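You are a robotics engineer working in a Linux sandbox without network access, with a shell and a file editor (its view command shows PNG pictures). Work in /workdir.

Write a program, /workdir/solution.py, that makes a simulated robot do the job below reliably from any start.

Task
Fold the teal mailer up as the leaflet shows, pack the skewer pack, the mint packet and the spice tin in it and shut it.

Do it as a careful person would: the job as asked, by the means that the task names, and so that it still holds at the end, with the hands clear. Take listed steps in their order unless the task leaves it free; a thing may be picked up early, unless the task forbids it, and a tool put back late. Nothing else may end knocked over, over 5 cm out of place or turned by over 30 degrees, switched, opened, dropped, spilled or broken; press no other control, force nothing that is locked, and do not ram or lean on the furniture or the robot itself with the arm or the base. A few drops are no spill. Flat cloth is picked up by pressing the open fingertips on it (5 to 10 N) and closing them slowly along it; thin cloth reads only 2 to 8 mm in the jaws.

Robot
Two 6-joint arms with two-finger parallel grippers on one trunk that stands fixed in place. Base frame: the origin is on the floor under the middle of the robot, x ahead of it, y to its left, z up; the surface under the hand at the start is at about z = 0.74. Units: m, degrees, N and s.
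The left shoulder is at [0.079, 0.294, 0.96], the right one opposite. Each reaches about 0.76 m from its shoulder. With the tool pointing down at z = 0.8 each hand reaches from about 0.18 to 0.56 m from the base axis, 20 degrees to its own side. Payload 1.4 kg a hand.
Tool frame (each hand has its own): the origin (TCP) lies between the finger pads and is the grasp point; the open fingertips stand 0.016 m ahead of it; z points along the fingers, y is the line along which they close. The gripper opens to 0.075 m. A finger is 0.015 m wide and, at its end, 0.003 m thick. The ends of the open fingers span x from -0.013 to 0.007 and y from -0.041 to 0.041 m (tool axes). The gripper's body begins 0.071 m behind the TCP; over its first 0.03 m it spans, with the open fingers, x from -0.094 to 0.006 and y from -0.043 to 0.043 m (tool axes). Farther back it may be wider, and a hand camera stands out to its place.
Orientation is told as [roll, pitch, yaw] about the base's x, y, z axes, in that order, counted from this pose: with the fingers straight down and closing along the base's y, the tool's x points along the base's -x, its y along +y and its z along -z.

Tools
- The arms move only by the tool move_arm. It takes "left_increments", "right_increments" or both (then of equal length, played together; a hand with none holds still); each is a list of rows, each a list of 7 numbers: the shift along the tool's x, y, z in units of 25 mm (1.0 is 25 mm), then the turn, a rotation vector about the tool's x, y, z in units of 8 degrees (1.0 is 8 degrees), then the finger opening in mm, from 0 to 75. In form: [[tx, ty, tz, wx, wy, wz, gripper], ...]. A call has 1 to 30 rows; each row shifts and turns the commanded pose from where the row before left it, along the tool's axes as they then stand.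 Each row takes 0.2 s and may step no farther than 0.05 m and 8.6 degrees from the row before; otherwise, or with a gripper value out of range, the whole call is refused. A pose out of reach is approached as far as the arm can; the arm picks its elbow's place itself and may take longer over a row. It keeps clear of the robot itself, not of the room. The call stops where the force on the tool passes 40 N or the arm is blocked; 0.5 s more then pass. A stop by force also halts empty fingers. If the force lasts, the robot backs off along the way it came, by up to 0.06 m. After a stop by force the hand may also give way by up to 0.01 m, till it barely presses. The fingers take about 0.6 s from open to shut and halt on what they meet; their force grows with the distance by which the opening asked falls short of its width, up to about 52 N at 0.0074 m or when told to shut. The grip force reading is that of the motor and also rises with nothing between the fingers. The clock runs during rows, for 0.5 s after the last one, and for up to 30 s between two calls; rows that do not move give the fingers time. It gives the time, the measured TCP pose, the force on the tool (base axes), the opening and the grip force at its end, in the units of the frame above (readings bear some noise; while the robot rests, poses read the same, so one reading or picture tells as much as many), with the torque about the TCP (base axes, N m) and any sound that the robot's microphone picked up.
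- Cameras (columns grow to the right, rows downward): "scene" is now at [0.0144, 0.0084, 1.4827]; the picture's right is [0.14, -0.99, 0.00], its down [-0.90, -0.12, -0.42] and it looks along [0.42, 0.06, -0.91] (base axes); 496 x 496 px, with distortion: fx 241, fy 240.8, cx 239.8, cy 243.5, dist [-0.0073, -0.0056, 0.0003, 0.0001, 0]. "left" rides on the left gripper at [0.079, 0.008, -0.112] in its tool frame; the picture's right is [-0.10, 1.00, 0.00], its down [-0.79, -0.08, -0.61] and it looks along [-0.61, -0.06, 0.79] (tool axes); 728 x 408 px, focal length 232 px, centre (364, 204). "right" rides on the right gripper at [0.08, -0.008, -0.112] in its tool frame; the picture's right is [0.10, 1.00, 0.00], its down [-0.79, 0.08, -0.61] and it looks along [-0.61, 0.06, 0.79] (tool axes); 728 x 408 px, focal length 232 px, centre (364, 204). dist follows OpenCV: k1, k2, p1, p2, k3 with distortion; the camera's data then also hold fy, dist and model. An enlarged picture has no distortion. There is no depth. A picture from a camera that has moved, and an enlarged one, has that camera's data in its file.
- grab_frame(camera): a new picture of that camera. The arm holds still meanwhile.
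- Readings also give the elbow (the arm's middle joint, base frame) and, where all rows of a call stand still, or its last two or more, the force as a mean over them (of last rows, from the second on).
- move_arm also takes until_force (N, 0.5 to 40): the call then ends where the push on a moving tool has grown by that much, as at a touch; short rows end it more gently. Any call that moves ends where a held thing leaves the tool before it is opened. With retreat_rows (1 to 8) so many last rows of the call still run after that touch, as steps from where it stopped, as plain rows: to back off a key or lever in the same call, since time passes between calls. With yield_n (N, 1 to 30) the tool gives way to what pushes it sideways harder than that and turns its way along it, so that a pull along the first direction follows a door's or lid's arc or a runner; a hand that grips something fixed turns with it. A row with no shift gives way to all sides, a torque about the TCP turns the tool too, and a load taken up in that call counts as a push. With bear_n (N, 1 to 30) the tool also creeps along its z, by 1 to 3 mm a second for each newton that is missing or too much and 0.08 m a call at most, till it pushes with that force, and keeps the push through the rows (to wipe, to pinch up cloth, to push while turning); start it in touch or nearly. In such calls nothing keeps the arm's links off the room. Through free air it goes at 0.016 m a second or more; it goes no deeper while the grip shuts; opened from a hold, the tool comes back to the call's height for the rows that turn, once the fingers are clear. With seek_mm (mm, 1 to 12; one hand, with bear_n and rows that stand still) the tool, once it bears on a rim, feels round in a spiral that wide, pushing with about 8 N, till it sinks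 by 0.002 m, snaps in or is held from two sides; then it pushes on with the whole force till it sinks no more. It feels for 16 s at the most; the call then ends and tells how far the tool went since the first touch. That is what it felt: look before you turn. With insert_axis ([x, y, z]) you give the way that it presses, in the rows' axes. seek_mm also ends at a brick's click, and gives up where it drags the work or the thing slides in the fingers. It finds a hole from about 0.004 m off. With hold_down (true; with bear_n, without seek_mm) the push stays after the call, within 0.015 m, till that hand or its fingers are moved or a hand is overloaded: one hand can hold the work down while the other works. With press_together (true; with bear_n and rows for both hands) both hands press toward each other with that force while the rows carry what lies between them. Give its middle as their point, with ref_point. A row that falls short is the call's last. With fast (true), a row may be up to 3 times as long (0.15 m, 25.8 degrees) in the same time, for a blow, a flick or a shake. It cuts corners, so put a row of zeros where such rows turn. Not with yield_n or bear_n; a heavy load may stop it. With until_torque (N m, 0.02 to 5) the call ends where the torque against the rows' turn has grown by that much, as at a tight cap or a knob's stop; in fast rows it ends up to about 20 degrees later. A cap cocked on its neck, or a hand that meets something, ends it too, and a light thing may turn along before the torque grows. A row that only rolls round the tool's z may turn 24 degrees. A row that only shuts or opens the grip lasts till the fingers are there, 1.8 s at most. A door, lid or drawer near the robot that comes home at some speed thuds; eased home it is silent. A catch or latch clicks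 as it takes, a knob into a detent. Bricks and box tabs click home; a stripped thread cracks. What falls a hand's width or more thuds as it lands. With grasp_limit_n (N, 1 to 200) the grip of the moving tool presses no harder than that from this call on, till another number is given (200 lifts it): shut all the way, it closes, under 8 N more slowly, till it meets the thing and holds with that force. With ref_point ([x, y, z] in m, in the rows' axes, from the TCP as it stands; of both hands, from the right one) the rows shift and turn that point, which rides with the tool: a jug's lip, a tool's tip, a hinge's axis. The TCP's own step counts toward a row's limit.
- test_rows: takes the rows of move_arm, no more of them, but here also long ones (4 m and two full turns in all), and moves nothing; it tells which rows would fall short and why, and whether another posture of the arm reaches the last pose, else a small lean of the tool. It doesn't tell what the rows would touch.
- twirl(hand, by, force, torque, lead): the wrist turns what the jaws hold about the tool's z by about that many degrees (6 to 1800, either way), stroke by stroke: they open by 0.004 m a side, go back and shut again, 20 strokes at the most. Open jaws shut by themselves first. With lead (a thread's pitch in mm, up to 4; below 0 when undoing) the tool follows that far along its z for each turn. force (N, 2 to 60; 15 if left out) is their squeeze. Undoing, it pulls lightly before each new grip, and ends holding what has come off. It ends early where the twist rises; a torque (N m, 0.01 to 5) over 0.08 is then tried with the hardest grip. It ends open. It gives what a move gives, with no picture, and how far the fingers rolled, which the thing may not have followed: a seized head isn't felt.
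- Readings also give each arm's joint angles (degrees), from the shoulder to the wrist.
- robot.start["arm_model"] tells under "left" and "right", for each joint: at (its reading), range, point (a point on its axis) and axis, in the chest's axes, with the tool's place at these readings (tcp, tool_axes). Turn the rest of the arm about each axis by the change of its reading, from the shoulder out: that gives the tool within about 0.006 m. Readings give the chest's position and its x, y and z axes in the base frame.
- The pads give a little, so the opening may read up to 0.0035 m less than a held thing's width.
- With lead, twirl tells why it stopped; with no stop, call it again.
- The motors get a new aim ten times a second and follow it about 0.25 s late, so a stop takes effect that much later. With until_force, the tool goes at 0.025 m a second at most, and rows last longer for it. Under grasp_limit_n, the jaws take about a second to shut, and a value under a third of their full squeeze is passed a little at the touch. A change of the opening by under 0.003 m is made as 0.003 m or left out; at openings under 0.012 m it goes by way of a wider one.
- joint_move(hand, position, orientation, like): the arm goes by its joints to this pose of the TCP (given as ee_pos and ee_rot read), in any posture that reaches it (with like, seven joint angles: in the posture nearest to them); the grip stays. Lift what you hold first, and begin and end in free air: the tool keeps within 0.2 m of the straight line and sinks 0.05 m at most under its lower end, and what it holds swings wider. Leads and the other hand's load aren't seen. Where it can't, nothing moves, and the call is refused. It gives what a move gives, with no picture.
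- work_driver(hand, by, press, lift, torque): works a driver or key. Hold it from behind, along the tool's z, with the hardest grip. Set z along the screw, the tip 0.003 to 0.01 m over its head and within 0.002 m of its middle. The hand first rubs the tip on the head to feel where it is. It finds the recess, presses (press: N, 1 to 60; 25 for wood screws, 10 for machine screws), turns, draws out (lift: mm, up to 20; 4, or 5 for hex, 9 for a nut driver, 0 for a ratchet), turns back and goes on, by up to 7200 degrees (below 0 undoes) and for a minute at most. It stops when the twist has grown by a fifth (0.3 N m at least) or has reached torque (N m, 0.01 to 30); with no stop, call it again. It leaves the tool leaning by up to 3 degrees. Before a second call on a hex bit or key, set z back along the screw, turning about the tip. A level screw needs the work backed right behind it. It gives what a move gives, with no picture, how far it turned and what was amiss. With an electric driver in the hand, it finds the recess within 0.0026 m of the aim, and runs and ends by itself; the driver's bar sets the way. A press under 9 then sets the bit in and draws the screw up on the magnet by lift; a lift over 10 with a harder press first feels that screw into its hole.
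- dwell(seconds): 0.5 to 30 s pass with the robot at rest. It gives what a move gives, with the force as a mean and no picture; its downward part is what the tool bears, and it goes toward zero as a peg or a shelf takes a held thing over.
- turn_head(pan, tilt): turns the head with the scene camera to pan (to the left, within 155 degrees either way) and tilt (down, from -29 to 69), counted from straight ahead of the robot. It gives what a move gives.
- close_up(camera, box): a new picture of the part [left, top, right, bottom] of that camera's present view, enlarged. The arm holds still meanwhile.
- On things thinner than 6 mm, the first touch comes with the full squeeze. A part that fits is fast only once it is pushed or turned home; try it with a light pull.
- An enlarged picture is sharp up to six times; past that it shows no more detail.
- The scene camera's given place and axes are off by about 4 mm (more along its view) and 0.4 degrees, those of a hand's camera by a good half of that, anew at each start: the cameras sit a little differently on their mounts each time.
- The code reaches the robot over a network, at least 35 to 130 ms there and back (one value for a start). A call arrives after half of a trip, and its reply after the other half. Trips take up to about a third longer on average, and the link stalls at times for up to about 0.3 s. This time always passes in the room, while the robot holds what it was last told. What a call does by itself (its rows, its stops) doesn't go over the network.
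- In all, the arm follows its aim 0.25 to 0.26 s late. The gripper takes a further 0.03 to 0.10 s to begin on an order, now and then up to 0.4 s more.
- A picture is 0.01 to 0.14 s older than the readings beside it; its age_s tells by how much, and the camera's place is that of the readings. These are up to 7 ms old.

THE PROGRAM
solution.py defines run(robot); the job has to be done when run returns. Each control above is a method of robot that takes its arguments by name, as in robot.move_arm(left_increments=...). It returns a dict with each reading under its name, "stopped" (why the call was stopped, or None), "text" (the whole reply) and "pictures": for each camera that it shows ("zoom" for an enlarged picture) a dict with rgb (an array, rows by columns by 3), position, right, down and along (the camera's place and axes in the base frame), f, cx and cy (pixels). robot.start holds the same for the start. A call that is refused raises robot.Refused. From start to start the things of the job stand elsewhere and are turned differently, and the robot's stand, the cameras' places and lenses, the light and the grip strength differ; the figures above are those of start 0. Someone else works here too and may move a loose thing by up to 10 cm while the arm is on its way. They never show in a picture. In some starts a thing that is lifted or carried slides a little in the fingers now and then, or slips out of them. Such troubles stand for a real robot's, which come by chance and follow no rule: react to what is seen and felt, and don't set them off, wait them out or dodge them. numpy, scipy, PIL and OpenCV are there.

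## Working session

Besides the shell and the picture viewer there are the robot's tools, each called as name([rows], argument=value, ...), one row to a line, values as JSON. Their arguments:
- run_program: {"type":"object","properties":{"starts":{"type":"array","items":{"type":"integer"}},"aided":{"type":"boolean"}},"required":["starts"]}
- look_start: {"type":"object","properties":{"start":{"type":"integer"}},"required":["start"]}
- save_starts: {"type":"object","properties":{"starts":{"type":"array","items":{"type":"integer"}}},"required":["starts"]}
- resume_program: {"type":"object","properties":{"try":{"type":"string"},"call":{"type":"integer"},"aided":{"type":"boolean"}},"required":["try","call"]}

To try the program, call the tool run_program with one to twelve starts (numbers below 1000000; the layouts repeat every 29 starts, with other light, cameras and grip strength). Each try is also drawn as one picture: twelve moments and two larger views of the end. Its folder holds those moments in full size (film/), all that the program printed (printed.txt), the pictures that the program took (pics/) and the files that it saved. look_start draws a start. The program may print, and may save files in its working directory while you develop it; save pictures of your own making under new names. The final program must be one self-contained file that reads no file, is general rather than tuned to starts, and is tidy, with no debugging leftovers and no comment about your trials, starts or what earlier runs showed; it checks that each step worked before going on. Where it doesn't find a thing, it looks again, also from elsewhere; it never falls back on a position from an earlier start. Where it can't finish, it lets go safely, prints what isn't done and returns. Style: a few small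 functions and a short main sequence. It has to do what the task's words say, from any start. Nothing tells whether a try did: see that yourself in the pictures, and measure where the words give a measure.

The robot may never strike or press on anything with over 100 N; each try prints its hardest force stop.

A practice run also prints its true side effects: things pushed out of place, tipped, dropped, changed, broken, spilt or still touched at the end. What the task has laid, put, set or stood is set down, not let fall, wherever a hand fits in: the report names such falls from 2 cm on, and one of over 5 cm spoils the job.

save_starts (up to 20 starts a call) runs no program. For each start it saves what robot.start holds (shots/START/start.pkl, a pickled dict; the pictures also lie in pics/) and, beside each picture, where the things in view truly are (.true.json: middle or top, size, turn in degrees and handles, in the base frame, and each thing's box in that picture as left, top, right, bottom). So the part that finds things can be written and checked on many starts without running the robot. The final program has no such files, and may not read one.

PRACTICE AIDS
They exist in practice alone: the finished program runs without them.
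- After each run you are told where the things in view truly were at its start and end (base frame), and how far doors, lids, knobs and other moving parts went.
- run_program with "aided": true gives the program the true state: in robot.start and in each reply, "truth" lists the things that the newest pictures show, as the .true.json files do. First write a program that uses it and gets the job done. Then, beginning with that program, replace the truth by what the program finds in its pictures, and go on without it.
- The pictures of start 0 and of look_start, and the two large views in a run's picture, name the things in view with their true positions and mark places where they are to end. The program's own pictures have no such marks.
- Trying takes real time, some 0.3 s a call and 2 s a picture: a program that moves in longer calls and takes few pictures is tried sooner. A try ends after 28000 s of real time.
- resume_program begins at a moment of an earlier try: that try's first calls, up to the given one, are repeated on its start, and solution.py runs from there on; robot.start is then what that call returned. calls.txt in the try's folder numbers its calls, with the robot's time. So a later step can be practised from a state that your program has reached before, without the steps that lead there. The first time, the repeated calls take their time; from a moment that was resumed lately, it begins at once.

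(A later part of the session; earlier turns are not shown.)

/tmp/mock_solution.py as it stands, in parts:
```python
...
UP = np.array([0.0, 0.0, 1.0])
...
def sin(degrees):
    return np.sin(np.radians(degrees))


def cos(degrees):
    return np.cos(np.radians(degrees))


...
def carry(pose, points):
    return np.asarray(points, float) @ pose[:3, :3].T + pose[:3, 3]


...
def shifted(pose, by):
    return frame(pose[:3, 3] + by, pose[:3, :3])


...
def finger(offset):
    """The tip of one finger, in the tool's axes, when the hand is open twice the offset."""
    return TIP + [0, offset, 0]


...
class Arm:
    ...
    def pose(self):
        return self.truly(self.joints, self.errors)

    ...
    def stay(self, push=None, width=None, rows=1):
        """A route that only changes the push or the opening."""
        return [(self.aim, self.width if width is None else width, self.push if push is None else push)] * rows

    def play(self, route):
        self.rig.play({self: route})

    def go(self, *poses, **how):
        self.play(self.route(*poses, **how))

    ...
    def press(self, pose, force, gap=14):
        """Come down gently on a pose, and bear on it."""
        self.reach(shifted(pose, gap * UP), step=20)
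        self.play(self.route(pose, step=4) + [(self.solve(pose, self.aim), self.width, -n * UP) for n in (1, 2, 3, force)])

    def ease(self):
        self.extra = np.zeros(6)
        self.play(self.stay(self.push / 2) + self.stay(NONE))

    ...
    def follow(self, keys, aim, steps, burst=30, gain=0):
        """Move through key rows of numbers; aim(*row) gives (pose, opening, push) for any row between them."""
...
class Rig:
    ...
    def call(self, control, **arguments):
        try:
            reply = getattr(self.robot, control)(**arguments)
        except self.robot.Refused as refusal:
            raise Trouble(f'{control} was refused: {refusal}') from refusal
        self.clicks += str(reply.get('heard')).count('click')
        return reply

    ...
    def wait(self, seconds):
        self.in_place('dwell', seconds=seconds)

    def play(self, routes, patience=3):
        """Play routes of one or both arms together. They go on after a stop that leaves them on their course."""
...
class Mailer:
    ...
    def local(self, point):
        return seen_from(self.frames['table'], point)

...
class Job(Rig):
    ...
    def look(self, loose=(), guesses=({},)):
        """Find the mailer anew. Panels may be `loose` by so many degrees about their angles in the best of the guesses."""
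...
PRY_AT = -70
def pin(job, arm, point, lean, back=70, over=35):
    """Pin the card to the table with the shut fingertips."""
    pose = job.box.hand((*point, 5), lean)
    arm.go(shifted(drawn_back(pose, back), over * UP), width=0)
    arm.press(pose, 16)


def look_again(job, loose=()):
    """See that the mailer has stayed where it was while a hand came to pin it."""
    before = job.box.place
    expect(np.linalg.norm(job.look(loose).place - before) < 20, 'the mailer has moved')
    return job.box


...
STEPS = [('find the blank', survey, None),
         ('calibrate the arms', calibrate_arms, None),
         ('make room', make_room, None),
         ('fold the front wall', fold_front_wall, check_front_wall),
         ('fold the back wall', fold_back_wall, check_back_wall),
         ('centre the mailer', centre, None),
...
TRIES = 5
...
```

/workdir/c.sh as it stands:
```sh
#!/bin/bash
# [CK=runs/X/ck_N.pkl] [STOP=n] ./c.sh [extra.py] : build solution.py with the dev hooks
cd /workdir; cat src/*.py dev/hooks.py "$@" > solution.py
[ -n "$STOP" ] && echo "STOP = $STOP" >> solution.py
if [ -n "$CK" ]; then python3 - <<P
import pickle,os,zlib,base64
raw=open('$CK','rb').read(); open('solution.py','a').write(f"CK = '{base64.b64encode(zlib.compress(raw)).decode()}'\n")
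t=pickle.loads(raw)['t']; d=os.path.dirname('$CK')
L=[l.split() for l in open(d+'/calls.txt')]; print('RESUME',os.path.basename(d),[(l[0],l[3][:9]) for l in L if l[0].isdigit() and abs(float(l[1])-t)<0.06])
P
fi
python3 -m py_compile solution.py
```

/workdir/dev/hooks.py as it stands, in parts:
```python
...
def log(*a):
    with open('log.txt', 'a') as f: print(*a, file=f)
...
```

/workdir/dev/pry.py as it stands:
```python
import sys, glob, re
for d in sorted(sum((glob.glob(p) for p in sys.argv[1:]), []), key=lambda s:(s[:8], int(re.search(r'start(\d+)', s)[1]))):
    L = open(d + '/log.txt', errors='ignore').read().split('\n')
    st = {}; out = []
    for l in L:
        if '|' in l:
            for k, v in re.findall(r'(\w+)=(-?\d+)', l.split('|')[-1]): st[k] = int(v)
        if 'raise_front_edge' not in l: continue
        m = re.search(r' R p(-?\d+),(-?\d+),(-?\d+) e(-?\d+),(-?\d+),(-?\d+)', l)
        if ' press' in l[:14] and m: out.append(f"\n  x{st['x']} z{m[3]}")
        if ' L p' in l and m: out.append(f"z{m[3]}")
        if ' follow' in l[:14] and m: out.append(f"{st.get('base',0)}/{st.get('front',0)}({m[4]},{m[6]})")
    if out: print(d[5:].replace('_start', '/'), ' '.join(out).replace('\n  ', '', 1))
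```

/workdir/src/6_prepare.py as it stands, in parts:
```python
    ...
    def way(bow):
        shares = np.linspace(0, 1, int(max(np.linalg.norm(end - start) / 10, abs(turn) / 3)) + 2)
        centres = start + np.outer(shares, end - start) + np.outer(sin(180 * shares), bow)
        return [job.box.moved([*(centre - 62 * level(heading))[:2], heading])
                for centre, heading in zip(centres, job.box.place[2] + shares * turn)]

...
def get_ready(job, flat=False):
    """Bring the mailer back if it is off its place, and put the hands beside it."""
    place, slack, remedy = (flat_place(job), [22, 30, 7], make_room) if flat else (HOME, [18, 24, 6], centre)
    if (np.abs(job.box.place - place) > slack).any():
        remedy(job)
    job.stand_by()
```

```bash
cd /workdir && cat src/2_arms.py; cat dev/hooks.py
```

```text
# ---------------------------------------------------------------- arms

JOINTS = [0, 1, 3, 4, 5, 6]
FRICTION = np.radians([[0.32, 1.0, 0.65, 1.2, 0.9, 0.9], [-0.52, -1.2, -1.15, -1.0, -1.1, -1.2]])  # lag, either way
STIFFNESS = np.array([80e3, 80e3, 80e3, 10e3, 10e3, 10e3])  # N mm a radian
NEUTRAL = np.radians([0, 10, 90, 70, 90, 0])


class Arm:
    """One soft arm. It truly stands off its readings by `errors` (six joint angles and a shift). It is led by its
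    joints: the order runs ahead of the aim by the joints' friction and by the give that makes the wanted push.

    A route is a list of (joints, opening, push)."""

    def __init__(self, rig, name):
        self.rig, self.name, self.side = rig, name, 1 if name == 'left' else -1
        model, chest = rig.reply['arm_model'][name], 1000 * np.array(rig.reply['chest position'])
        self.zero, self.limits = np.radians(model['at'])[JOINTS], np.radians(model['range'])[JOINTS].T
        self.pivots = 1000 * np.array(model['point'])[JOINTS] + chest
        self.axes = np.array([axis / np.linalg.norm(axis) for axis in np.array(model['axis'])[JOINTS]])
        self.tool = frame(1000 * np.array(model['tcp']) + chest, turning(turn_of(np.array(model['tool_axes']).T)))
        self.errors, self.friction, self.width = np.zeros(9), FRICTION.copy(), self.opening
        self.mount, self.fetched = None, None  # the camera's pose on the hand; where the thing in the hand was taken
        self.reset(rig.reply)

    def reset(self, reply):
        axes = Rotation.from_euler('xyz', reply[self.name + '_ee_rot'], degrees=True).as_matrix() * [-1, 1, -1]
        self.order = frame(1000 * np.array(reply[self.name + '_ee_pos']), axes)
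        self.aim, self.sent, self.push = self.joints, self.joints, NONE
        self.drift, self.extra = np.zeros(6), np.zeros(6)

    @property
    def joints(self):
        return np.radians(self.rig.reply[self.name + '_joint angles'])[JOINTS]

    @property
    def opening(self):
        return 1000 * self.rig.reply[self.name + '_width']

    @property
    def pose(self):
        return self.truly(self.joints, self.errors)

    @property
    def goal(self):
        return self.truly(self.aim, self.errors)

    def bounds(self, margin):
        """The joints' ranges, which both the readings and the true angles have to keep."""
        return np.array([np.maximum(self.limits[0], self.limits[0] - self.errors[:6]) + np.radians(margin),
                         np.minimum(self.limits[1], self.limits[1] - self.errors[:6]) - np.radians(margin)])

    def off(self, joints):
        """How far the fingertips are from where these joints would put them."""
        return np.linalg.norm(carry(self.pose, TIP) - carry(self.truly(joints, self.errors), TIP))

    def truly(self, joints, errors):
        return shifted(self.forward(joints + errors[:6])[0], errors[6:])

    def forward(self, joints, point=NONE):
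        """The tool's pose, and the Jacobian of one of its points."""
        link, axes, pivots = np.eye(4), [], []
        for axis, pivot, angle in zip(self.axes, self.pivots, joints - self.zero):
            axes.append(link[:3, :3] @ axis)
            pivots.append(carry(link, pivot))
            link = link @ hinged(pivot, axis * angle)
        pose = link @ self.tool
        return pose, np.hstack([np.cross(axes, carry(pose, point) - pivots), axes]).T

    def solve(self, pose, joints, slack=25):
        """Joints that put the fingertips where `pose` has them, with the hand turned at most `slack` off it."""
        low, high = self.bounds(3)
        joints, weight = np.clip(joints, low, high), np.array([1, 1, 1, 10, 10, 10])
        for damping in np.r_[np.full(25, 0.1), np.geomspace(0.1, 3000, 35)]:
            now, jacobian = self.forward(joints + self.errors[:6], TIP)
            miss = np.r_[carry(pose, TIP) - carry(now, TIP) - self.errors[6:], turn_of(pose[:3, :3] @ now[:3, :3].T)]
            jacobian *= weight[:, None]
            for _ in range(2):
                step = np.linalg.solve(jacobian.T @ jacobian + damping * np.eye(6), jacobian.T @ (miss * weight))
                jacobian[:, ((joints <= low) & (step < 0)) | ((joints >= high) & (step > 0))] = 0
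            if np.abs(step).max() < 1e-4:
                break
            joints = np.clip(joints + step * min(1, 0.2 / np.abs(step).max()), low, high)
        expect(np.linalg.norm(miss[:3]) < 1 and np.linalg.norm(miss[3:]) < np.radians(slack), 'a pose is out of reach')
        return joints

    def rows(self, joints, width, push):
        """Take up a new aim; gives the pose to order for it."""
        self.drift = np.clip(self.drift + (joints - self.aim) / np.radians(0.05), -1, 1)
        self.aim, self.width, self.push = joints, width, push
        lead = np.where(self.drift > 0, self.friction[0], -self.friction[1]) * self.drift
        give = self.forward(joints)[1][:3].T @ push / STIFFNESS
        self.sent = np.clip(joints + lead + give + self.extra, *self.bounds(0.75))
        return self.forward(self.sent)[0]

    def route(self, *poses, width=None, push=NONE, step=40, turn=8):
        last, joints, route = self.goal, self.aim, []
        self.extra = np.zeros(6)
        for pose in poses:
            for between in line(last, pose, step, turn):
                joints = self.solve(between, joints)
                route.append((joints, self.width if width is None else width, push))
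            last = pose
        return route

    def swing(self, joints):
        """A route by the joints, for long ways through free air."""
        self.extra = np.zeros(6)
        count = int(np.abs(joints - self.aim).max() / 0.12) + 2
        return [(between, self.width, NONE) for between in np.linspace(self.aim, joints, count)[1:]]

    def stay(self, push=None, width=None, rows=1):
        """A route that only changes the push or the opening."""
        return [(self.aim, self.width if width is None else width, self.push if push is None else push)] * rows

    def play(self, route):
        self.rig.play({self: route})

    def go(self, *poses, **how):
        self.play(self.route(*poses, **how))

    def reach(self, *poses, step=25, **how):
        """Go, and work off what friction leaves of the way."""
        before = self.joints
        self.go(*poses, step=step, turn=6, **how)
        for correction in range(7):
            short, moved, before = self.aim - self.joints, self.joints - before, self.joints
            for j in np.flatnonzero((np.abs(self.drift) == 1) & (np.maximum(moved * self.drift, short * self.drift) > 0.002)):
                way = int(self.drift[j] < 0)
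                self.friction[way, j] = FRICTION[way, j] + np.clip(self.sent[j] - before[j] - FRICTION[way, j], -0.025, 0.025)
            shift, vector = step_between(self.pose, self.goal)
            if np.linalg.norm(shift) < 1.2 + 0.3 * correction and np.linalg.norm(vector) < 0.014 + 0.003 * correction:
                break
            self.drift = np.where(np.abs(short) > 0.0015, np.sign(short), self.drift)
            self.play(self.stay())

    def lean_in(self, gain):
        self.extra = np.clip(self.extra + gain * (self.aim - self.joints), -0.1, 0.1)

    def insist(self, times=3, gain=0.9, rows=1):
        """Lean harder where a load keeps the hand from its aim."""
        for _ in range(times):
            self.lean_in(gain)
            self.play(self.stay(rows=rows))

    def press(self, pose, force, gap=14):
        """Come down gently on a pose, and bear on it."""
        self.reach(shifted(pose, gap * UP), step=20)
        self.play(self.route(pose, step=4) + [(self.solve(pose, self.aim), self.width, -n * UP) for n in (1, 2, 3, force)])

    def ease(self):
        self.extra = np.zeros(6)
        self.play(self.stay(self.push / 2) + self.stay(NONE))

    def lift(self, height=100):
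        self.ease()
        self.go(shifted(self.goal, height * UP))

    def pinch(self, what, push=NONE):
        self.play(self.stay(push, 0, rows=4))
        expect(1 < self.opening < 10, f'the fingers missed the {what}')

    def grip(self, width, limit=200):
        self.width = width
        self.rig.in_place('move_arm', grasp_limit_n=limit, **{self.name + '_increments': [[0] * 6 + [width]] * 3})

    def let_go(self, back=60, width=40):
        self.ease()
        self.play(self.stay(width=width, rows=2))
        self.go(drawn_back(self.goal, back), step=20)

    def follow(self, keys, aim, steps, burst=30, gain=0):
        """Move through key rows of numbers; aim(*row) gives (pose, opening, push) for any row between them."""
        route, joints, keys = [], self.aim, np.array(keys, float)
        for a, b in zip(keys, keys[1:]):
            for row in np.linspace(a, b, int((np.abs(b - a) / steps).max()) + 2)[1:]:
                pose, width, push = aim(*row)
                joints = self.solve(pose, joints)
                route.append((joints, width, push))
        self.extra = np.zeros(6)
        for i in range(0, len(route), burst):
            self.play(route[i:i + burst])
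            self.lean_in(gain)

    def glide(self, keys, aim):
        """Follow the keys in six rows from each to the next."""
        for pair in zip(keys, keys[1:]):
            self.follow(pair, aim, np.abs(np.subtract(*pair)) / 5.5 + 1e-3)


class Rig:
    """Both arms, and the robot's latest reply."""

    def __init__(self, robot):
        self.robot, self.reply, self.clicks = robot, robot.start, 0
        self.left, self.right = self.arms = Arm(self, 'left'), Arm(self, 'right')

    def hands(self, side):
        """The hand of that side, and the other one."""
        return self.arms[::side]

    def call(self, control, **arguments):
        try:
            reply = getattr(self.robot, control)(**arguments)
        except self.robot.Refused as refusal:
            raise Trouble(f'{control} was refused: {refusal}') from refusal
        self.clicks += str(reply.get('heard')).count('click')
        return reply

    def move(self, control, **arguments):
        self.reply = self.call(control, **arguments)
        return self.reply

    def in_place(self, control, **arguments):
        if self.move(control, **arguments)['stopped']:
            self.relax()

    def wait(self, seconds):
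        self.in_place('dwell', seconds=seconds)

    def play(self, routes, patience=3):
        """Play routes of one or both arms together. They go on after a stop that leaves them on their course."""
        rows, source = {arm: [] for arm in routes}, []
        for i in range(max(map(len, routes.values()))):
            orders = {arm: arm.rows(*route[min(i, len(route) - 1)]) for arm, route in routes.items()}
            count = max(len(line(arm.order, order, 48, 8.4)) for arm, order in orders.items())
            source += [i] * count
            for arm, order in orders.items():
                for pose in line(arm.order, order, 48, 8.4, count):
                    shift, vector = step_between(arm.order, pose)
                    rows[arm].append([*(shift / 25).tolist(), *(np.degrees(vector) / 8).tolist(), min(float(arm.width), 75.0)])
                    arm.order = pose
        for first in range(0, len(source), 30):
            reply = self.move('move_arm', **{arm.name + '_increments': rows[arm][first:first + 30] for arm in rows})
            stop = reply['stopped'] or ', '.join(key for key in reply if 'reach' in key)
            if stop:
                self.relax(routes)
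                row = re.search(r'row (\d+)', stop)
                done = source[min(first + (int(row[1]) if row else 30), len(source)) - 1]
                rest = {arm: route[done:] or route[-1:] for arm, route in routes.items()}
                jolted = 'force' in stop and all(arm.off(route[0][0]) < 25 for arm, route in rest.items())
                expect(patience and (jolted or 'left the tool' in stop), f'the arm stopped: {stop}')
                self.play(rest, patience - 1)
                return

    def relax(self, stopped=()):
        """Order both arms to where they are; one that only held something down then bears on it again."""
        holding = {arm: arm.stay() for arm in self.arms if arm not in stopped and arm.push.any()}
        for arm in self.arms:
            reply = self.reply
            with suppress(Trouble):
                self.move('joint_move', hand=arm.name, position=reply[arm.name + '_ee_pos'],
                          orientation=reply[arm.name + '_ee_rot'], like=reply[arm.name + '_joint angles'])
            arm.reset(reply)
        if holding:
            self.play(holding)



# ---------------------------------------------------------------- DEV HOOKS
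import pickle, sys, zlib, base64, time
CK = ''
np.set_printoptions(precision=1, suppress=True, linewidth=200)
NAMES = {'front wall': 'front', 'back wall': 'back', 'lid': 'lid', 'tuck flap': 'tuck'}
for _w, _s in (('left', 1), ('right', -1)):
    for _a, _b in (('front ear',) * 2, ('back ear',) * 2, ('outer wall', 'outer'), ('wall top', 'top'), ('inner wall', 'inner'), ('lid wing', 'wing')): NAMES[f'{_w} {_a}'] = (_b, _s)
def _short(n): return n if isinstance(n, str) else 'rl'[n[1] > 0] + ''.join(w[0] for w in n[0].split()).upper()
def log(*a):
    with open('log.txt', 'a') as f: print(*a, file=f)
SEEN = {}; TR = {}; JLOG = False
def _ints(v): return ','.join(str(round(a)) for a in v)
def _truth(r):
    T = {t['name'].replace('teal mailer ', ''): t for t in r.get('truth', [])}; now = {_short(n): T[k]['now'] for k, n in NAMES.items() if k in T}
    if 'teal mailer' in T: m = T['teal mailer']; now.update(x=m['centre'][0] * 1000, y=m['centre'][1] * 1000, yaw=wrapped(m['yaw'] + 90), base=m['tilt'])
    for k in GOODS:
        if k in T: now.update({k[:2] + c: 1000 * v for c, v in zip('xyz', T[k]['centre'])}); now[k[:2] + 'w'] = T[k]['yaw']; now[k[:2] + 't'] = T[k]['tilt']
    TR.update(now); new = {k: round(v) for k, v in now.items() if abs(SEEN.get(k, 0) - round(v)) > 1}; SEEN.update(new)
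    return ' '.join(f'{k}={v}' for k, v in new.items())
def _where():
    f = sys._getframe(2); out = []
    while f and f.f_code.co_name != 'carry_out':
        if f.f_code.co_name not in ('play', '_logplay', 'go', 'move', '<lambda>', '_carry', 'attempt', 'guess'): out.append(f'{f.f_code.co_name}:{f.f_lineno}')
        f = f.f_back
    return '<'.join(out[:2])
_move = Rig.move
def _logmove(g, control, **kw):
    r = _move(g, control, **kw); s = ''
    for a in g.arms:
        if a.name + '_increments' in kw and getattr(g, 'box', None):
            at = lambda P: g.box.local(carry(P, TIP))
            s += f" {a.name[0].upper()} p{_ints(at(a.pose))} e{_ints(at(a.pose) - at(a.goal))} w{a.opening:.0f} F{_ints(r[a.name + '_wrist_force'])}"
            if a.off(a.aim) > (12 if _where().startswith('reach') else 24) or JLOG: s += f" q{_ints(np.degrees(a.joints))} sent{_ints(np.degrees(a.sent))}"
    snd = f"SOUND {r['heard']}" if r.get('heard') else ''
    log(f"  {r['time_s']:.0f} {_where()}{s} | {_truth(r)} {snd} {'STOP ' + r['stopped'][:150] if r.get('stopped') else ''}".rstrip()); return r
Rig.move = _logmove
_call = Rig.call
def _logcall(g, control, **kw):
    r = _call(g, control, **kw); g.last = r; return r
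Rig.call = _logcall
_jlook = Job.look
def _loglook(job, *a, **k):
    prior = (job.box.place, job.box.angles)
    try: return _jlook(job, *a, **k)
    finally:
        t = _truth(job.last); b = job.box
        if 'truth' in job.last and any(prior[1].values()):
            p = job.last['pictures']['zoom']; pickle.dump(dict(pic={**p, 'rgb': cv2.imencode('.png', p['rgb'])[1]}, eye=job.eye, prior=prior, args=(a, k), true=dict(TR), got=(b.place, b.angles), where=_where()), open(f"look_{job.reply['time_s']:04.0f}.pkl", 'wb'))
        log(f"{job.reply['time_s']:.0f} LOOK {_where()} {b.place}" + (f" d{_ints(b.place - [TR['x'], TR['y'], TR['yaw']])} " if 'x' in TR else ' ') + ' '.join(f'{_short(n)}={v:.0f}' + (f'({TR[_short(n)]:.0f})' if abs(TR.get(_short(n), v) - v) > 2.5 else '') for n, v in b.angles.items() if abs(v) > 2.5 or abs(TR.get(_short(n), 0)) > 2.5), '|', t)
Job.look = _loglook
_jfind = Job.find
def _logfind(job, name):
    old = job.goods.get(name, np.zeros(3)); p = _jfind(job, name)
    if np.abs(old - p)[:2].max() > 3: log(f"{job.reply['time_s']:.0f} FOUND {name} {p}")
    return p
Job.find = _logfind
_expect = expect
def expect(c, what):
    if not c: log('TROUBLE', what, _where())
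    _expect(c, what)
def save(job, name):
    sc = {k: getattr(job.scene, k) for k in ('camera', 'focal', 'centre', 'size')}
    pickle.dump(dict(i=job.index, t=job.reply['time_s'], start={k: v for k, v in job.first.items() if k not in ('pictures', 'truth')}, arms=[{k: v for k, v in a.__dict__.items() if k != 'rig'} for a in job.arms], scene=sc,
        box=(job.box.place, job.box.angles), job={k: v for k, v in job.__dict__.items() if k not in ('robot', 'reply', 'left', 'right', 'arms', 'scene', 'box', 'first', 'last')}), open(f'ck_{name}.pkl', 'wb'))
_carry = carry_out; STOP = 99
def carry_out(job, step, check):
    i = [s[1] for s in STEPS].index(step)
    if i < FIRST: return True
    if i >= STOP: return False
    job.index = i
    if job.scene is not None: save(job, i)
    log(f"{job.reply['time_s']:.0f} STEP {i} {STEPS[i][0]}")
    ok = _carry(job, step, check)
    if i == 1: log('ERRORS', *[f'{np.degrees(a.errors[:6])} {a.errors[6:]}' for a in job.arms], 'edge', job.edge)
    return ok
_init = Job.__init__; FIRST = 0
def _resume(job, robot):
    global FIRST
    ck = pickle.loads(zlib.decompress(base64.b64decode(CK))) if CK else None
    if not ck: _init(job, robot); job.first = robot.start; return
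    class Old: start = ck['start']
    _init(job, Old); job.robot, job.reply, job.first, FIRST = robot, robot.start, ck['start'], ck['i']; job.__dict__.update(ck['job']); job.box = Mailer(*ck['box'])
    job.scene = View.__new__(View); job.scene.__dict__.update(ck['scene'])
    for a, d in zip(job.arms, ck['arms']): a.__dict__.update(d)
Job.__init__ = _resume
```

```bash
cd /workdir
cat > dev/x_pry.py <<'E'

def _trial(job, name, tilt0, dn, force=9, steps=[1, 2, 2, 9, 1.2]):
    (left, right), box = job.arms, job.box
    pad = finger(15)
    def hand(u, h, tilt, tip): return box.hand((u, PRY_AT, h), (0, tilt, -90), tip)
    def edge(angle, tilt, deep, inward, up):
        return hand(61.5 - 193 * cos(angle), floor + 193 * sin(angle), tilt, pad - deep * UP), 30, box.way([inward * cos(angle) + up * sin(angle), inward / 8, up * cos(angle) - inward * sin(angle)])
    log('TRIAL', name)
    right.go(hand(-146, 40, tilt0, pad), width=30); right.press(hand(-141, 2, tilt0, pad), 3)
    floor, down = max(box.local(carry(right.pose, pad))[2], -4), left.push
    right.play(right.stay(-dn / 2 * UP) + right.stay(-dn * UP))
    right.go(edge(0, tilt0, 0, 0, 0)[0], push=box.way([0.5 * dn + 1, 0, -dn]), step=3)
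    job.play({right: right.stay(edge(0, tilt0, 0, force + 0.3 * dn, -dn)[2]), left: left.stay(down - box.way([2.5, 0, 0]))})
    log('   tilt', np.degrees(np.arcsin(right.pose[:3, 2] @ box.way([1, 0, 0]))).round(1), 'roll', np.degrees(np.arcsin(right.pose[2, 0])).round(1), 'h', box.local(carry(right.pose, pad)).round(1), 'floor', round(floor, 1))
    right.follow([(0, tilt0, 0, force + 0.3 * dn, -dn), (0, tilt0, 0, force, -1), (1.5, tilt0, 0, force, 1.5), (4, max(tilt0, 10), 0, force, 2), (15, 22, 1, force, 2), (26, 28, 3, force, 2)], edge, steps, burst=10)
    a = round(TR.get('base', 0)); job.wait(4); job.call('close_up', camera='right', box=[330, 130, 410, 210])
    log('RESULT', name, '->', a, round(TR.get('base', 0)))
    left.play(left.stay(down))
    right.follow([(26, 28, 3, 3, 0), (6, 14, 6, 0, 0)], edge, [4, 4, 2, 9, 1.2])
    right.go(shifted(right.goal, box.way([-20, 0, 0])), shifted(right.goal, box.way([-20, 0, 35])), step=25)
    right.go(hand(-118, 45, 8, pad)); right.go(hand(-118, 3, 8, pad), push=-3 * UP, step=8); job.wait(3); right.ease(); right.go(hand(-125, 40, 8, pad)); job.look()

def _exp(job):
    get_ready(job, flat=True); pin(job, job.left, (108, 0), (-80, 44, -40)); look_again(job)
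    for t in TRIALS: _trial(job, *t)
STEPS[3] = ('exp', _exp, None); TRIES = 1
TRIALS = [('t8 d12', 8, 12), ('t4 d12', 4, 12), ('t8 d7', 8, 7), ('t12 d16', 12, 16), ('t4 d7', 4, 7), ('t0 d12', 0, 12), ('t8 d18', 8, 18), ('t8 d2', 8, 2)]
E
CK=runs/090_start20/ck_3.pkl STOP=4 ./c.sh dev/x_pry.py
```

```text
RESUME 090_start20 [('205', 'move_arm')]
```

resume_program(try="090_start20", call=205, aided=true)

```text
start 20: the program ran to its end; ended at 622 s after 192 calls; force stops 0; side effects: kit box back is still touched; picture: runs/093_start20/film.png
truly, at the start (base frame, m): teal mailer middle [0.445, 0.09, 0.741], turned 33.0 degrees; skewer pack middle [0.363, -0.249, 0.748], turned -176.0 degrees; teal mailer inside top [0.442, 0.094, 0.743], turned 33.0 degrees; mint packet middle [0.613, 0.369, 0.748], turned -121.0 degrees; spice tin middle [0.453, 0.491, 0.748], turned -149.0 degrees; teal mailer left inner wall middle [0.262, -0.026, 0.741], turned to 0.0 degrees (shut 90.0, open 0.0); teal mailer left wall top middle [0.295, -0.005, 0.741], turned to 0.0 degrees (shut 90.0, open 0.0); teal mailer left outer wall middle [0.327, 0.015, 0.741], turned to 0.0 degrees (shut 90.0, open 0.0); teal mailer left front ear middle [0.388, -0.059, 0.741], turned to -0.0 degrees (shut 90.0, open 0.0); teal mailer left back ear middle [0.286, 0.102, 0.741], turned to 0.0 degrees (shut 90.0, open 0.0); teal mailer left lid wing middle [0.241, 0.189, 0.741], turned to 0.0 degrees (shut 90.0, open 0.0); teal mailer front wall middle [0.497, 0.009, 0.741], turned to 0.0 degrees (shut 90.0, open 0.0); teal mailer back wall middle [0.392, 0.172, 0.741], turned to -0.0 degrees (shut 90.0, open 0.0); teal mailer tuck flap middle [0.292, 0.33, 0.741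], turned to -0.0 degrees (shut 90.0, open 0.0); teal mailer lid middle [0.341, 0.252, 0.741], turned to -0.0 degrees (shut 90.0, open 0.0); teal mailer right lid wing middle [0.441, 0.317, 0.741], turned to 0.0 degrees (shut 90.0, open 0.0)
truly, at the end (base frame, m): teal mailer middle [0.439, -0.002, 0.742], turned -86.0 degrees; skewer pack middle [0.361, -0.368, 0.748], turned -176.0 degrees; teal mailer inside top [0.443, -0.001, 0.743], turned -86.0 degrees; mint packet middle [0.322, 0.469, 0.748], turned -121.0 degrees; spice tin middle [0.405, 0.576, 0.748], turned -178.0 degrees; teal mailer back wall middle [0.536, 0.005, 0.741], turned to 0.1 degrees (shut 90.0, open 0.0); teal mailer right front ear middle [0.352, -0.135, 0.742], turned to 0.0 degrees (shut 90.0, open 0.0); teal mailer front wall middle [0.342, -0.008, 0.742], turned to -0.4 degrees (shut 90.0, open 0.0); teal mailer lid middle [0.631, 0.011, 0.742], turned to 0.1 degrees (shut 90.0, open 0.0); teal mailer left back ear middle [0.526, 0.132, 0.742], turned to 0.2 degrees (shut 90.0, open 0.0); teal mailer right back ear middle [0.543, -0.123, 0.742], turned to 0.2 degrees (shut 90.0, open 0.0); teal mailer right outer wall middle [0.448, -0.14, 0.742], turned to 0.0 degrees (shut 90.0, open 0.0); teal mailer left lid wing middle [0.624, 0.129, 0.742], turned to 0.2 degrees (shut 90.0, open 0.0); teal mailer left outer wall middle [0.43, 0.137, 0.742], turned to 0.0 degrees (shut 90.0, open 0.0); teal mailer right lid wing middle [0.639, -0.108, 0.742], turned to 0.2 degrees (shut 90.0, open 0.0); teal mailer right wall top middle [0.45, -0.179, 0.742], turned to -0.1 degrees (shut 90.0, open 0.0)
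truly, parts that move: teal mailer left inner wall turns from 90 (shut) to 0 (open) degrees: 0 at the start, 0 to 0.2 on the way, 0.2 at the end; teal mailer left wall top turns from 90 (shut) to 0 (open) degrees: 0 at the start, 0 to 0.4 on the way, 0.4 at the end; teal mailer left outer wall turns from 90 (shut) to 0 (open) degrees: 0 at the start, 0 to 1 on the way, 0 at the end; teal mailer left front ear turns from 90 (shut) to 0 (open) degrees: -0 at the start, -0 to 0.1 on the way, 0.1 at the end; teal mailer left back ear turns from 90 (shut) to 0 (open) degrees: 0 at the start, 0 to 0.2 on the way, 0.2 at the end; teal mailer left lid wing turns from 90 (shut) to 0 (open) degrees: 0 at the start, 0 to 0.2 on the way, 0.2 at the end; teal mailer front wall turns from 90 (shut) to 0 (open) degrees: 0 at the start, -0.9 to 7.1 on the way, -0.4 at the end; teal mailer back wall turns from 90 (shut) to 0 (open) degrees: -0 at the start, -0 to 14.2 on the way, 0.1 at the end
Not done: fold the back wall, centre the mailer, fold the left ears, fold the right ears, square the walls up, lock the left wall, lock the right wall, pack the skewer pack, pack the mint packet, pack the spice tin, fold the tuck flap, fold the left wing, fold the right wing, shut the lid
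```

```bash
cd /workdir && grep -a "TRIAL\|RESULT\|follow\|tilt\|_trial:18\(3[89]\|4[0]\)<" runs/093_start20/log.txt | sed 's/ q[-0-9,]* sent[-0-9,]*//' | cut -c1-170 | head -90
```

```text
TRIAL t8 d12
   tilt 8.0 roll -0.6 h [-128.7  -68.3   -0.1] floor -0.1
  340 follow:314<_trial:1839 R p-114,-68,3 e3,2,1 w31 F-11,-3,1 |
  343 follow:314<_trial:1839 R p-110,-70,33 e5,0,4 w31 F0,6,-2 | front=3 back=7 x=431 base=7
  345 follow:314<_trial:1839 R p-105,-70,64 e4,0,3 w31 F-1,4,-2 | front=7 back=14 base=14
  348 follow:314<_trial:1839 R p-67,-55,109 e31,15,20 w30 F-1,1,-5 | front=-1 back=0 base=0
RESULT t8 d12 -> 0 0
  355 follow:314<_trial:1843 R p-109,-65,20 e5,5,2 w30 F-6,-6,1 |
TRIAL t4 d12
   tilt 4.7 roll -0.6 h [-127.5  -67.5   -0.6] floor -0.4
  375 follow:314<_trial:1839 R p-113,-68,1 e4,2,1 w31 F-12,-3,3 |
  378 follow:314<_trial:1839 R p-109,-70,30 e6,1,5 w31 F0,5,-2 | front=3 back=6 y=2 base=7
  381 follow:314<_trial:1839 R p-105,-70,61 e5,0,4 w31 F-2,4,-2 | front=7 back=13 x=434 base=14
  383 follow:314<_trial:1839 R p-67,-58,106 e31,12,20 w30 F1,1,-4 | front=-1 back=0 x=432 base=0
  384 follow:314<_trial:1839 R p-67,-57,108 e30,13,19 w30 F-1,-1,-4 |
RESULT t4 d12 -> 0 0
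  391 follow:314<_trial:1843 R p-109,-67,18 e5,3,1 w30 F-4,-4,1 |
TRIAL t8 d7
   tilt 7.9 roll -0.4 h [-128.3  -68.    -0.1] floor 0.4
  413 follow:314<_trial:1839 R p-112,-68,14 e4,2,4 w31 F-3,4,-5 | front=1 back=3 base=3
  416 follow:314<_trial:1839 R p-109,-69,47 e4,1,5 w31 F-2,4,-2 | front=5 back=10 base=10
  418 follow:314<_trial:1839 R p-72,-58,94 e33,12,21 w30 F0,1,-4 | front=-1 back=0 base=0
  420 follow:314<_trial:1839 R p-64,-53,113 e33,17,24 w30 F0,0,-4 |
RESULT t8 d7 -> 0 0
  427 follow:314<_trial:1843 R p-109,-65,19 e5,5,1 w30 F-6,-5,1 |
TRIAL t12 d16
   tilt 11.2 roll -0.6 h [-128.8  -67.2   -0.8] floor -0.1
  448 follow:314<_trial:1839 R p-114,-67,3 e3,3,0 w31 F-12,-2,6 |
  451 follow:314<_trial:1839 R p-111,-67,24 e5,3,4 w31 F-2,4,-4 | front=2 back=5 yaw=2 base=5
  453 follow:314<_trial:1839 R p-106,-69,57 e6,1,5 w31 F-2,4,-2 | front=6 back=12 x=435 base=13
  456 follow:314<_trial:1839 R p-68,-56,102 e33,14,21 w30 F-1,1,-4 | front=-1 back=0 x=433 base=0
  457 follow:314<_trial:1839 R p-61,-51,113 e36,19,24 w30 F0,1,-4 |
RESULT t12 d16 -> 0 0
  465 follow:314<_trial:1843 R p-107,-64,19 e7,6,1 w30 F-4,-4,1 |
TRIAL t4 d7
   tilt 4.5 roll -0.8 h [-128.5  -66.1   -0.2] floor -0.5
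  485 follow:314<_trial:1839 R p-111,-67,14 e5,3,6 w31 F-1,5,-3 | front=1 back=3 x=435 y=0 base=3
  487 follow:314<_trial:1839 R p-107,-69,44 e7,1,5 w31 F-2,5,-2 | front=5 back=9 x=437 base=10
  490 follow:314<_trial:1839 R p-74,-60,89 e32,10,20 w30 F1,2,-3 | front=-1 back=0 base=0
  492 follow:314<_trial:1839 R p-64,-55,111 e33,15,23 w30 F-2,0,-5 |
RESULT t4 d7 -> 0 0
  499 follow:314<_trial:1843 R p-107,-66,20 e8,4,3 w30 F-4,-4,1 |
TRIAL t0 d12
   tilt 3.7 roll -1.6 h [-108.6  -63.6    1.8] floor 1.5
  523 follow:314<_trial:1839 R p-54,-45,9 e63,25,8 w30 F-3,-2,-2 |
  525 follow:314<_trial:1839 R p-52,-46,51 e64,24,30 w30 F5,5,-3 |
  528 follow:314<_trial:1839 R p-60,-50,83 e51,20,30 w30 F6,6,-2 |
  531 follow:314<_trial:1839 R p-60,-54,108 e42,16,26 w30 F2,2,-3 |
  532 follow:314<_trial:1839 R p-57,-53,116 e40,17,26 w30 F1,-1,-5 |
RESULT t0 d12 -> 0 0
  539 follow:314<_trial:1843 R p-113,-69,21 e2,1,2 w30 F-5,-3,2 |
TRIAL t8 d18
   tilt 6.1 roll 0.4 h [-139.   -72.4   -1. ] floor 0.5
  561 follow:314<_trial:1839 R p-113,-70,2 e3,0,-1 w31 F-13,-5,6 |
  564 follow:314<_trial:1839 R p-112,-71,17 e4,-1,3 w31 F0,4,-3 | front=1 back=4 base=4
  567 follow:314<_trial:1839 R p-108,-71,48 e4,-1,2 w31 F-1,5,-2 | front=5 back=11 x=439 base=11
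  569 follow:314<_trial:1839 R p-72,-59,93 e32,11,18 w30 F0,1,-4 | front=-1 back=0 base=0
  571 follow:314<_trial:1839 R p-63,-54,112 e34,16,22 w30 F0,0,-5 |
RESULT t8 d18 -> 0 0
  578 follow:314<_trial:1843 R p-113,-71,21 e2,-1,2 w30 F-6,-4,0 |
TRIAL t8 d2
   tilt 8.2 roll -0.1 h [-128.7  -67.5   -0.4] floor -0.8
  599 follow:314<_trial:1839 R p-110,-69,29 e5,1,4 w31 F0,5,-2 | front=3 back=6 y=-2 yaw=4 base=6
  601 follow:314<_trial:1839 R p-105,-69,61 e5,1,4 w31 F-1,4,-2 | front=7 back=13 x=441 base=14
  604 follow:314<_trial:1839 R p-62,-51,112 e36,19,26 w30 F0,0,-4 | front=-1 back=0 x=439 base=0
  605 follow:314<_trial:1839 R p-61,-51,113 e36,19,24 w30 F0,0,-4 |
RESULT t8 d2 -> 0 0
  612 follow:314<_trial:1843 R p-112,-71,17 e2,-1,0 w30 F-6,-5,2 |
```

```bash
cd /workdir && python3 dev/pry.py 'runs/090*' | cut -c1-200; grep -n "^CARD\|CARD =" src/*.py; grep -a "raise_front_edge" runs/090_start9/log.txt | cut -c1-200; grep -a "raise_front_edge" runs/090_start23/log.txt | cut -c1-200;  grep -a "raise_front_edge" runs/090_start20/log.txt | cut -c1-200 | head -14
```

```text
090/5 x432 z1 z2 6/2(4,-2) 13/6(2,-3) 20/8(-1,-5) 27/8(-8,-10) 36/8(-13,-9) 38/8(-14,-8) 11/0(-3,-1)
090/9 x421 z2 z3 6/2(6,-1) 13/6(3,-3) 20/6(0,-6) 27/6(-6,-9) 37/8(-10,-6) 39/8(-12,-6) 12/0(-2,0)
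090/10 x404 z0 z0 7/3(8,1) 14/6(8,1) 22/6(5,-2) 30/6(0,-5) 40/6(2,-6) 44/6(3,-6) 16/1(3,1)
090/12 x406 z4 z4 6/2(5,0) 13/6(3,-2) 21/8(0,-4) 28/8(-6,-8) 37/8(-9,-6) 41/8(-9,-4) 12/0(-2,0)
090/18 x421 z5 z5 6/2(4,0) 13/6(2,-2) 19/6(-3,-8) 28/8(-7,-8) 36/8(-12,-8) 39/8(-14,-8) 11/0(-4,-3)
090/19 x429 z3 z5 5/2(5,-3) 12/6(3,-3) 19/6(-1,-7) 27/6(-7,-10) 36/8(-11,-8) 39/8(-11,-6) 11/0(-3,-1)
090/20 x429 z2 z3 7/3(4,4) 14/7(4,4) 0/-1(29,20) 0/-1(23,14) 0/-1(17,7) 0/-1(15,5) 0/-1(2,1) 
  x431 z2 z2 7/3(5,5) 14/7(4,1) 0/-1(32,21) 0/-1(26,15) 0/-1(19,6) 0/-1(18,6) 0/-1(0,-2) 
  x432 z2 z3 7/3(5,5) 0/0(30,20) 0/0(31,20) 0/0(25,14) 0/0(18,7) 0/0(17,4) 0/0(2,2) 
  x434 z2 z2 7/3(5,5) 0/-1(32,23) 0/-1(33,22) 0/-1(25,14) 0/-1(17,1) 0/-1(15,0) 0/-1(-2,-3) 
  x436 z2 z2 6/3(5,2) 14/7(4,1) 0/-1(31,18) 0/-1(24,10) 0/-1(18,3) 0/-1(15,1) 0/-1(1,0)
090/21 x419 z4 z4 7/3(4,1) 13/6(3,-1) 22/6(0,0) 30/6(-3,-1) 39/8(-7,-2) 41/8(-9,-2) 11/0(-4,-2)
090/23 x392 z5 z6 7/3(3,3) 14/7(2,2) 21/7(-3,-4) 29/7(-7,-5) 38/7(-11,-4) 40/7(-12,-4) 11/0(-5,0)
090/26 x426 z4 z5 6/2(4,0) 12/6(2,-3) 20/8(-2,-5) 28/8(-7,-7) 37/8(-10,-6) 39/8(-12,-6) 11/0(-3,-1)
090/27 x395 z3 z3 6/3(4,1) 13/6(2,-1) 20/8(-2,-4) 26/8(-10,-12) 35/8(-15,-11) 38/8(-15,-7) 11/0(3,3)
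090/28 x404 z1 z2 7/3(4,2) 14/6(3,1) 23/6(2,0) 34/6(8,0) 44/6(9,-1) 47/6(7,-2) 16/1(2,1)
src/3_mailer.py:4:CARD = 3.0
  176 raise_front_edge:1141<fold_front_wall:1161 R p-135,-70,63 e-4,0,1 w30 F-4,-6,0 |
  181 press:281<raise_front_edge:1142 R p-127,-70,2 e-1,0,-2 w30 F1,1,5 |
  183 raise_front_edge:1144<fold_front_wall:1161 R p-115,-68,2 e1,2,0 w30 F-6,-6,4 |
  184 raise_front_edge:1145<fold_front_wall:1161 L p107,1,4 e-1,1,-1 w0 F-3,1,19 R p-112,-69,3 e5,1,1 w30 F-12,-6,2 |
  186 follow:314<raise_front_edge:1146 R p-109,-71,28 e6,-1,-1 w31 F-1,5,-3 | front=2 back=6 base=6
  189 follow:314<raise_front_edge:1146 R p-106,-71,57 e3,-1,-3 w31 F-2,5,-3 | front=6 back=12 x=423 base=13
  191 follow:314<raise_front_edge:1146 R p-97,-72,83 e0,-2,-6 w30 F-5,-2,-4 | back=19 x=425 base=20
  194 follow:314<raise_front_edge:1146 R p-86,-72,106 e-6,-2,-9 w30 F-9,-2,-3 | back=27 x=428 base=27
  196 follow:314<raise_front_edge:1146 R p-68,-73,131 e-10,-3,-6 w30 F-13,-8,2 | front=8 back=36 x=434 base=37
  198 follow:314<raise_front_edge:1146 R p-62,-73,138 e-12,-3,-6 w30 F-13,-7,2 | back=39 x=436 base=39
  205 raise_front_edge:1149<fold_front_wall:1161 L p109,0,5 e1,0,0 w0 F-6,2,18 |
  207 follow:314<raise_front_edge:1150 R p-111,-71,44 e-2,-1,0 w30 F0,1,4 | front=0 back=12 x=423 y=52 base=12
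  209 raise_front_edge:1151<fold_front_wall:1161 R p-129,-86,75 e0,4,1 w30 F3,6,-1 |
209 LOOK raise_front_edge:1152<fold_front_wall:1161 [419.3  54.8   7.2] d-4,3,0 base=11 back=11 | 
  263 raise_front_edge:1141<fold_front_wall:1161 R p-133,-72,63 e-1,-2,1 w30 F-4,-9,0 |
  268 press:281<raise_front_edge:1142 R p-126,-69,5 e1,1,1 w30 F0,0,8 |
  270 raise_front_edge:1144<fold_front_wall:1161 R p-118,-71,5 e-2,-1,0 w30 F-7,-9,4 |
  271 raise_front_edge:1145<fold_front_wall:1161 L p106,3,1 e-2,3,-4 w0 F1,1,20 R p-115,-71,6 e1,-1,1 w31 F-12,-10,4 |
  273 follow:314<raise_front_edge:1146 R p-112,-71,35 e3,-1,3 w31 F-2,7,-2 | front=3 back=7 base=7
  276 follow:314<raise_front_edge:1146 R p-107,-71,66 e2,-1,2 w31 F-2,8,-2 | front=7 back=14 x=395 base=14
  278 follow:314<raise_front_edge:1146 R p-99,-72,89 e-3,-2,-4 w30 F-6,0,-3 | back=20 x=397 base=21
  281 follow:314<raise_front_edge:1146 R p-87,-72,113 e-7,-2,-5 w30 F-8,-2,-2 | back=28 x=401 base=29
  284 follow:314<raise_front_edge:1146 R p-68,-72,137 e-11,-2,-4 w30 F-12,-12,3 | back=37 x=406 base=38
  285 follow:314<raise_front_edge:1146 R p-62,-72,143 e-12,-2,-4 w30 F-13,-9,2 | back=40 x=408 base=40
  292 raise_front_edge:1149<fold_front_wall:1161 L p108,3,1 e0,3,-4 w0 F-2,0,19 |
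  294 follow:314<raise_front_edge:1150 R p-114,-71,48 e-5,-1,0 w30 F0,1,5 | front=0 back=11 x=395 base=11
  296 raise_front_edge:1151<fold_front_wall:1161 R p-128,-82,83 e1,8,6 w30 F2,8,-1 |
296 LOOK raise_front_edge:1152<fold_front_wall:1161 [399.8 103.8   4.9] d5,1,0 base=10 back=10 | 
  330 raise_front_edge:1141<fold_front_wall:1161 R p-135,-68,62 e-4,2,0 w30 F-4,-7,0 |
  335 press:281<raise_front_edge:1142 R p-127,-70,2 e-1,0,-2 w30 F1,1,6 |
  337 raise_front_edge:1144<fold_front_wall:1161 R p-117,-69,2 e0,1,1 w30 F-7,-5,3 |
  338 raise_front_edge:1145<fold_front_wall:1161 L p104,1,1 e-3,1,-4 w0 F1,0,19 R p-114,-68,3 e3,2,1 w31 F-14,-6,3 |
  341 follow:314<raise_front_edge:1146 R p-111,-70,33 e4,0,4 w31 F-1,5,-2 | front=3 back=7 x=431 base=7
  343 follow:314<raise_front_edge:1146 R p-105,-70,64 e4,0,4 w31 F-1,4,-2 | front=7 back=14 base=14
  346 follow:314<raise_front_edge:1146 R p-68,-56,109 e29,14,20 w30 F0,1,-4 q54,19,119,18,114,-38 sent54,17,118,18,116,-39 | front=-1 back=0 base=0
  348 follow:314<raise_front_edge:1146 R p-57,-58,129 e23,12,14 w30 F-1,1,-5 q53,17,116,22,114,-40 sent52,15,115,23,114,-41 |
  351 follow:314<raise_front_edge:1146 R p-41,-61,144 e17,9,7 w30 F-6,-6,-1 |
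  352 follow:314<raise_front_edge:1146 R p-36,-63,148 e15,7,5 w30 F-7,-6,-1 |
  360 raise_front_edge:1149<fold_front_wall:1161 L p107,2,2 e-1,2,-3 w0 F-3,2,20 |
  362 follow:314<raise_front_edge:1150 R p-107,-71,44 e2,-1,1 w30 F1,-1,4 |
  363 raise_front_edge:1151<fold_front_wall:1161 R p-126,-82,79 e3,8,5 w30 F1,5,-1 |
363 LOOK raise_front_edge:1152<fold_front_wall:1161 [425.1  -2.5   0.3] d-5,-5,-1  | 
```

```bash
cd /workdir && cat src/3_mailer.py; cat src/1_geometry.py | head -40
```

```text
# ---------------------------------------------------------------- the mailer

CARD = 3.0


class Panel:
    """A stiff part of the blank: its corners (u, v) when flat, and the crease on which it hangs from its parent."""

    def __init__(self, parent, crease, corners):
        self.parent, self.corners = parent, np.array(corners, float)
        self.pivot = np.array([*crease, CARD / 2])
        self.axis = np.cross([*np.sign(self.corners.mean(0) - crease) * (self.pivot[:2] != 0), 0], UP)
        self.rim, self.outward = outline(self.corners)
        normals = np.unique(self.outward.round(6), axis=0)
        self.sides = np.c_[normals, -(self.corners @ normals.T).max(0)]

    def covers(self, points):
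        return (points[:, :2] @ self.sides[:, :2].T + self.sides[:, 2]).max(1) <= 0


def outline(corners, spacing=3.0):
    """Points along a convex polygon, and their outward normals."""
    points, normals = [], []
    for a, b in zip(corners, np.roll(corners, -1, 0)):
        length = np.linalg.norm(b - a)
        count = int(length / spacing) + 1
        normal = np.array([b[1] - a[1], a[0] - b[0]]) / length
        points += list(a + np.outer(np.arange(count) + 0.5, b - a) / count)
        normals += [normal * np.sign(normal @ (a - corners.mean(0)))] * count
    return np.array(points), np.array(normals)


def lay_out_blank():
    def mirrored(half):
        return half + [(u, -v) for u, v in half[::-1]]

    panels = {
        'base': Panel('table', (61.5, 0), mirrored([(-61.5, 103), (61.5, 103)])),
        'front': Panel('base', (-61.5, 0), mirrored([(-131.5, 100), (-61.5, 100)])),
        'back': Panel('base', (61.5, 0), mirrored([(61.5, 100), (131.5, 100)])),
        'lid': Panel('back', (131.5, 0), mirrored([(131.5, 91.5), (252, 91.5)])),
        'tuck': Panel('lid', (252, 0), mirrored([(252, 87.5), (300, 87.5), (310, 83), (316, 76), (318, 67)]))}
    wing = [(135, 91.5), (138, 103), (142, 112), (149, 122), (160, 135), (175, 146.5), (187, 153.5), (224, 153.5), (247, 91.5)]
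    for side in (1, -1):
        for name, parent, corners in (
                ('front ear', 'front', [(-64, 100), (-129.5, 100), (-128, 132), (-113, 157), (-64, 157)]),
                ('back ear', 'back', [(64, 100), (129.5, 100), (128, 132), (113, 157), (64, 157)]),
                ('wing', 'lid', wing),
                ('outer', 'base', [(-63, 103), (-63, 174), (63, 174), (63, 103)]),
                ('top', ('outer', side), [(-59, 174), (-59, 181), (59, 181), (59, 174)]),
                ('inner', ('top', side), [(-58.5, 181), (-56, 249), (56, 249), (58.5, 181)])):
            panels[name, side] = Panel(parent, (0, side * corners[0][1]), [(u, side * v) for u, v in corners])
    for panel in panels.values():
        panel.creased = np.any([other.covers(panel.rim + panel.outward) for other in panels.values()], 0)
    base = panels['base']
    for mirror in product((1, -1), repeat=2):
        rim, outward = outline(np.array([(20, 93.5), (46, 93.5), (46, 99.5), (20, 99.5)]) * mirror)  # a slot
        base.rim, base.outward = np.r_[base.rim, rim], np.r_[base.outward, -outward]
        base.creased = np.r_[base.creased, np.zeros(len(rim), bool)]
    return panels


PANELS = lay_out_blank()


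def both(name, value):
    return {(name, 1): value, (name, -1): value}


class Mailer:
    """Where the mailer stands (x, y, heading of u) and how far each panel is folded."""

    def __init__(self, place, angles=None):
        self.place, self.angles = np.array(place, float), angles or dict.fromkeys(PANELS, 0.0)
        self.frames = {'table': frame([*place[:2], TABLE], turning(np.radians(place[2]) * UP))}

    def bent(self, angles):
        return Mailer(self.place, {**self.angles, **angles})

    def moved(self, place):
        return Mailer(place, self.angles)

    def frame(self, name):
        if name not in self.frames:
            panel = PANELS[name]
            self.frames[name] = self.frame(panel.parent) @ hinged(panel.pivot, np.radians(self.angles[name]) * panel.axis)
        return self.frames[name]

    def point(self, point, name='table'):
        """A point of the flat blank, as the named panel carries it."""
        return carry(self.frame(name), point)

    def way(self, direction, name='table'):
        return self.frame(name)[:3, :3] @ np.array(direction, float)

    def local(self, point):
        return seen_from(self.frames['table'], point)

    def tool(self, point, along, camera, tip=TIP, name='table'):
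        return self.frame(name) @ tool(np.array(point, float), along, camera, tip)

    def hand(self, point, lean, tip=TIP):
        return self.tool(point, *leaning(*lean), tip)

    def pinching(self, name, point, heading, side=-1):
        """The pose with the fingertips on both faces of a panel; `heading` is the fingers' way in the flat blank."""
        return self.tool((*point, CARD / 2), level(heading), level(heading + 90 * side), name=name)

    def behind(self, name, point, lean, gap):
        """The pose with the shut fingertips `gap` off a point of a panel's outer face."""
        axes = self.hand(NONE, lean)[:3, :3]
        thickness = np.abs(self.way(UP, name) @ axes) @ [6, 3, 0]
        return tool(self.point((*point, -gap - thickness), name), axes[:, 2], axes[:, 0])

    def astride(self, side, point, tilt, lean, tip=TIP):
        """The pose with the jaws across a side wall; the fingers `tilt` toward the base and `lean` toward the lid."""
        inward, ahead = np.array([0, -side * sin(tilt), -cos(tilt)]), level(0)
        return self.tool(point, cos(lean) * inward + sin(lean) * ahead, sin(lean) * inward - cos(lean) * ahead, tip)

    def corners(self, name):
        flat = PANELS[name].corners
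        return self.point(np.c_[flat, np.full(len(flat), CARD / 2)], name)

    def first_hit(self, eye, points):
        """How far along the way from the eye to each point the first panel lies (1 at the point)."""
        first = np.full(len(points), np.inf)
        for name, panel in PANELS.items():
            start, ends = seen_from(self.frame(name), eye), seen_from(self.frame(name), points)
            share = (start[2] - CARD / 2) / (start[2] - ends[:, 2] + 1e-9)
            hit = panel.covers(start + share[:, None] * (ends - start)) & (share > 0)
            first[hit] = np.minimum(first, share)[hit]
        return first

    def rims(self, eye, inset=0.0, along=0.0):
        """Points along the panels' rims, on the faces that look toward the eye."""
        points = []
        for name, panel in PANELS.items():
            face = CARD * (seen_from(self.frame(name), eye)[2] > CARD / 2)
            rim = panel.rim + panel.outward @ [[-inset, along], [-along, -inset]]
            points.append(self.point(np.c_[rim, np.full(len(rim), face)], name))
        return np.vstack(points)

    def rims_in_sight(self, eye):
        """Which rim points show: cut edges that nothing hides, and creases against the table."""
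        creased = np.concatenate([panel.creased for panel in PANELS.values()])
        shown = self.first_hit(eye, self.rims(eye, 1.0)) > 0.996
        shown[creased & shown] = np.isinf(self.first_hit(eye, self.rims(eye, -4.0)[creased & shown]))
        return shown

"""Folds the teal mailer, packs the three goods in it and shuts it.

Lengths are in mm, forces in N, angles in degrees (joints and rotation vectors in radians). Poses are 4 x 4 matrices
in the base frame. The mailer's own axes, from the middle of its base: u toward the lid, v to the left, h up.
"""
import re
from contextlib import suppress
from functools import partial
from itertools import product

import cv2
import numpy as np
from scipy.ndimage import binary_fill_holes
from scipy.optimize import least_squares
from scipy.spatial import cKDTree
from scipy.spatial.transform import Rotation

TABLE = 740.0
UP = np.array([0.0, 0.0, 1.0])
NONE = np.zeros(3)
TIP = np.array([0.0, 0.0, 16.0])


class Trouble(Exception):
    """A move or a check has failed."""


def expect(condition, complaint):
    if not condition:
        raise Trouble(complaint)


# ---------------------------------------------------------------- geometry

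def sin(degrees):
    return np.sin(np.radians(degrees))


def cos(degrees):
    return np.cos(np.radians(degrees))
```

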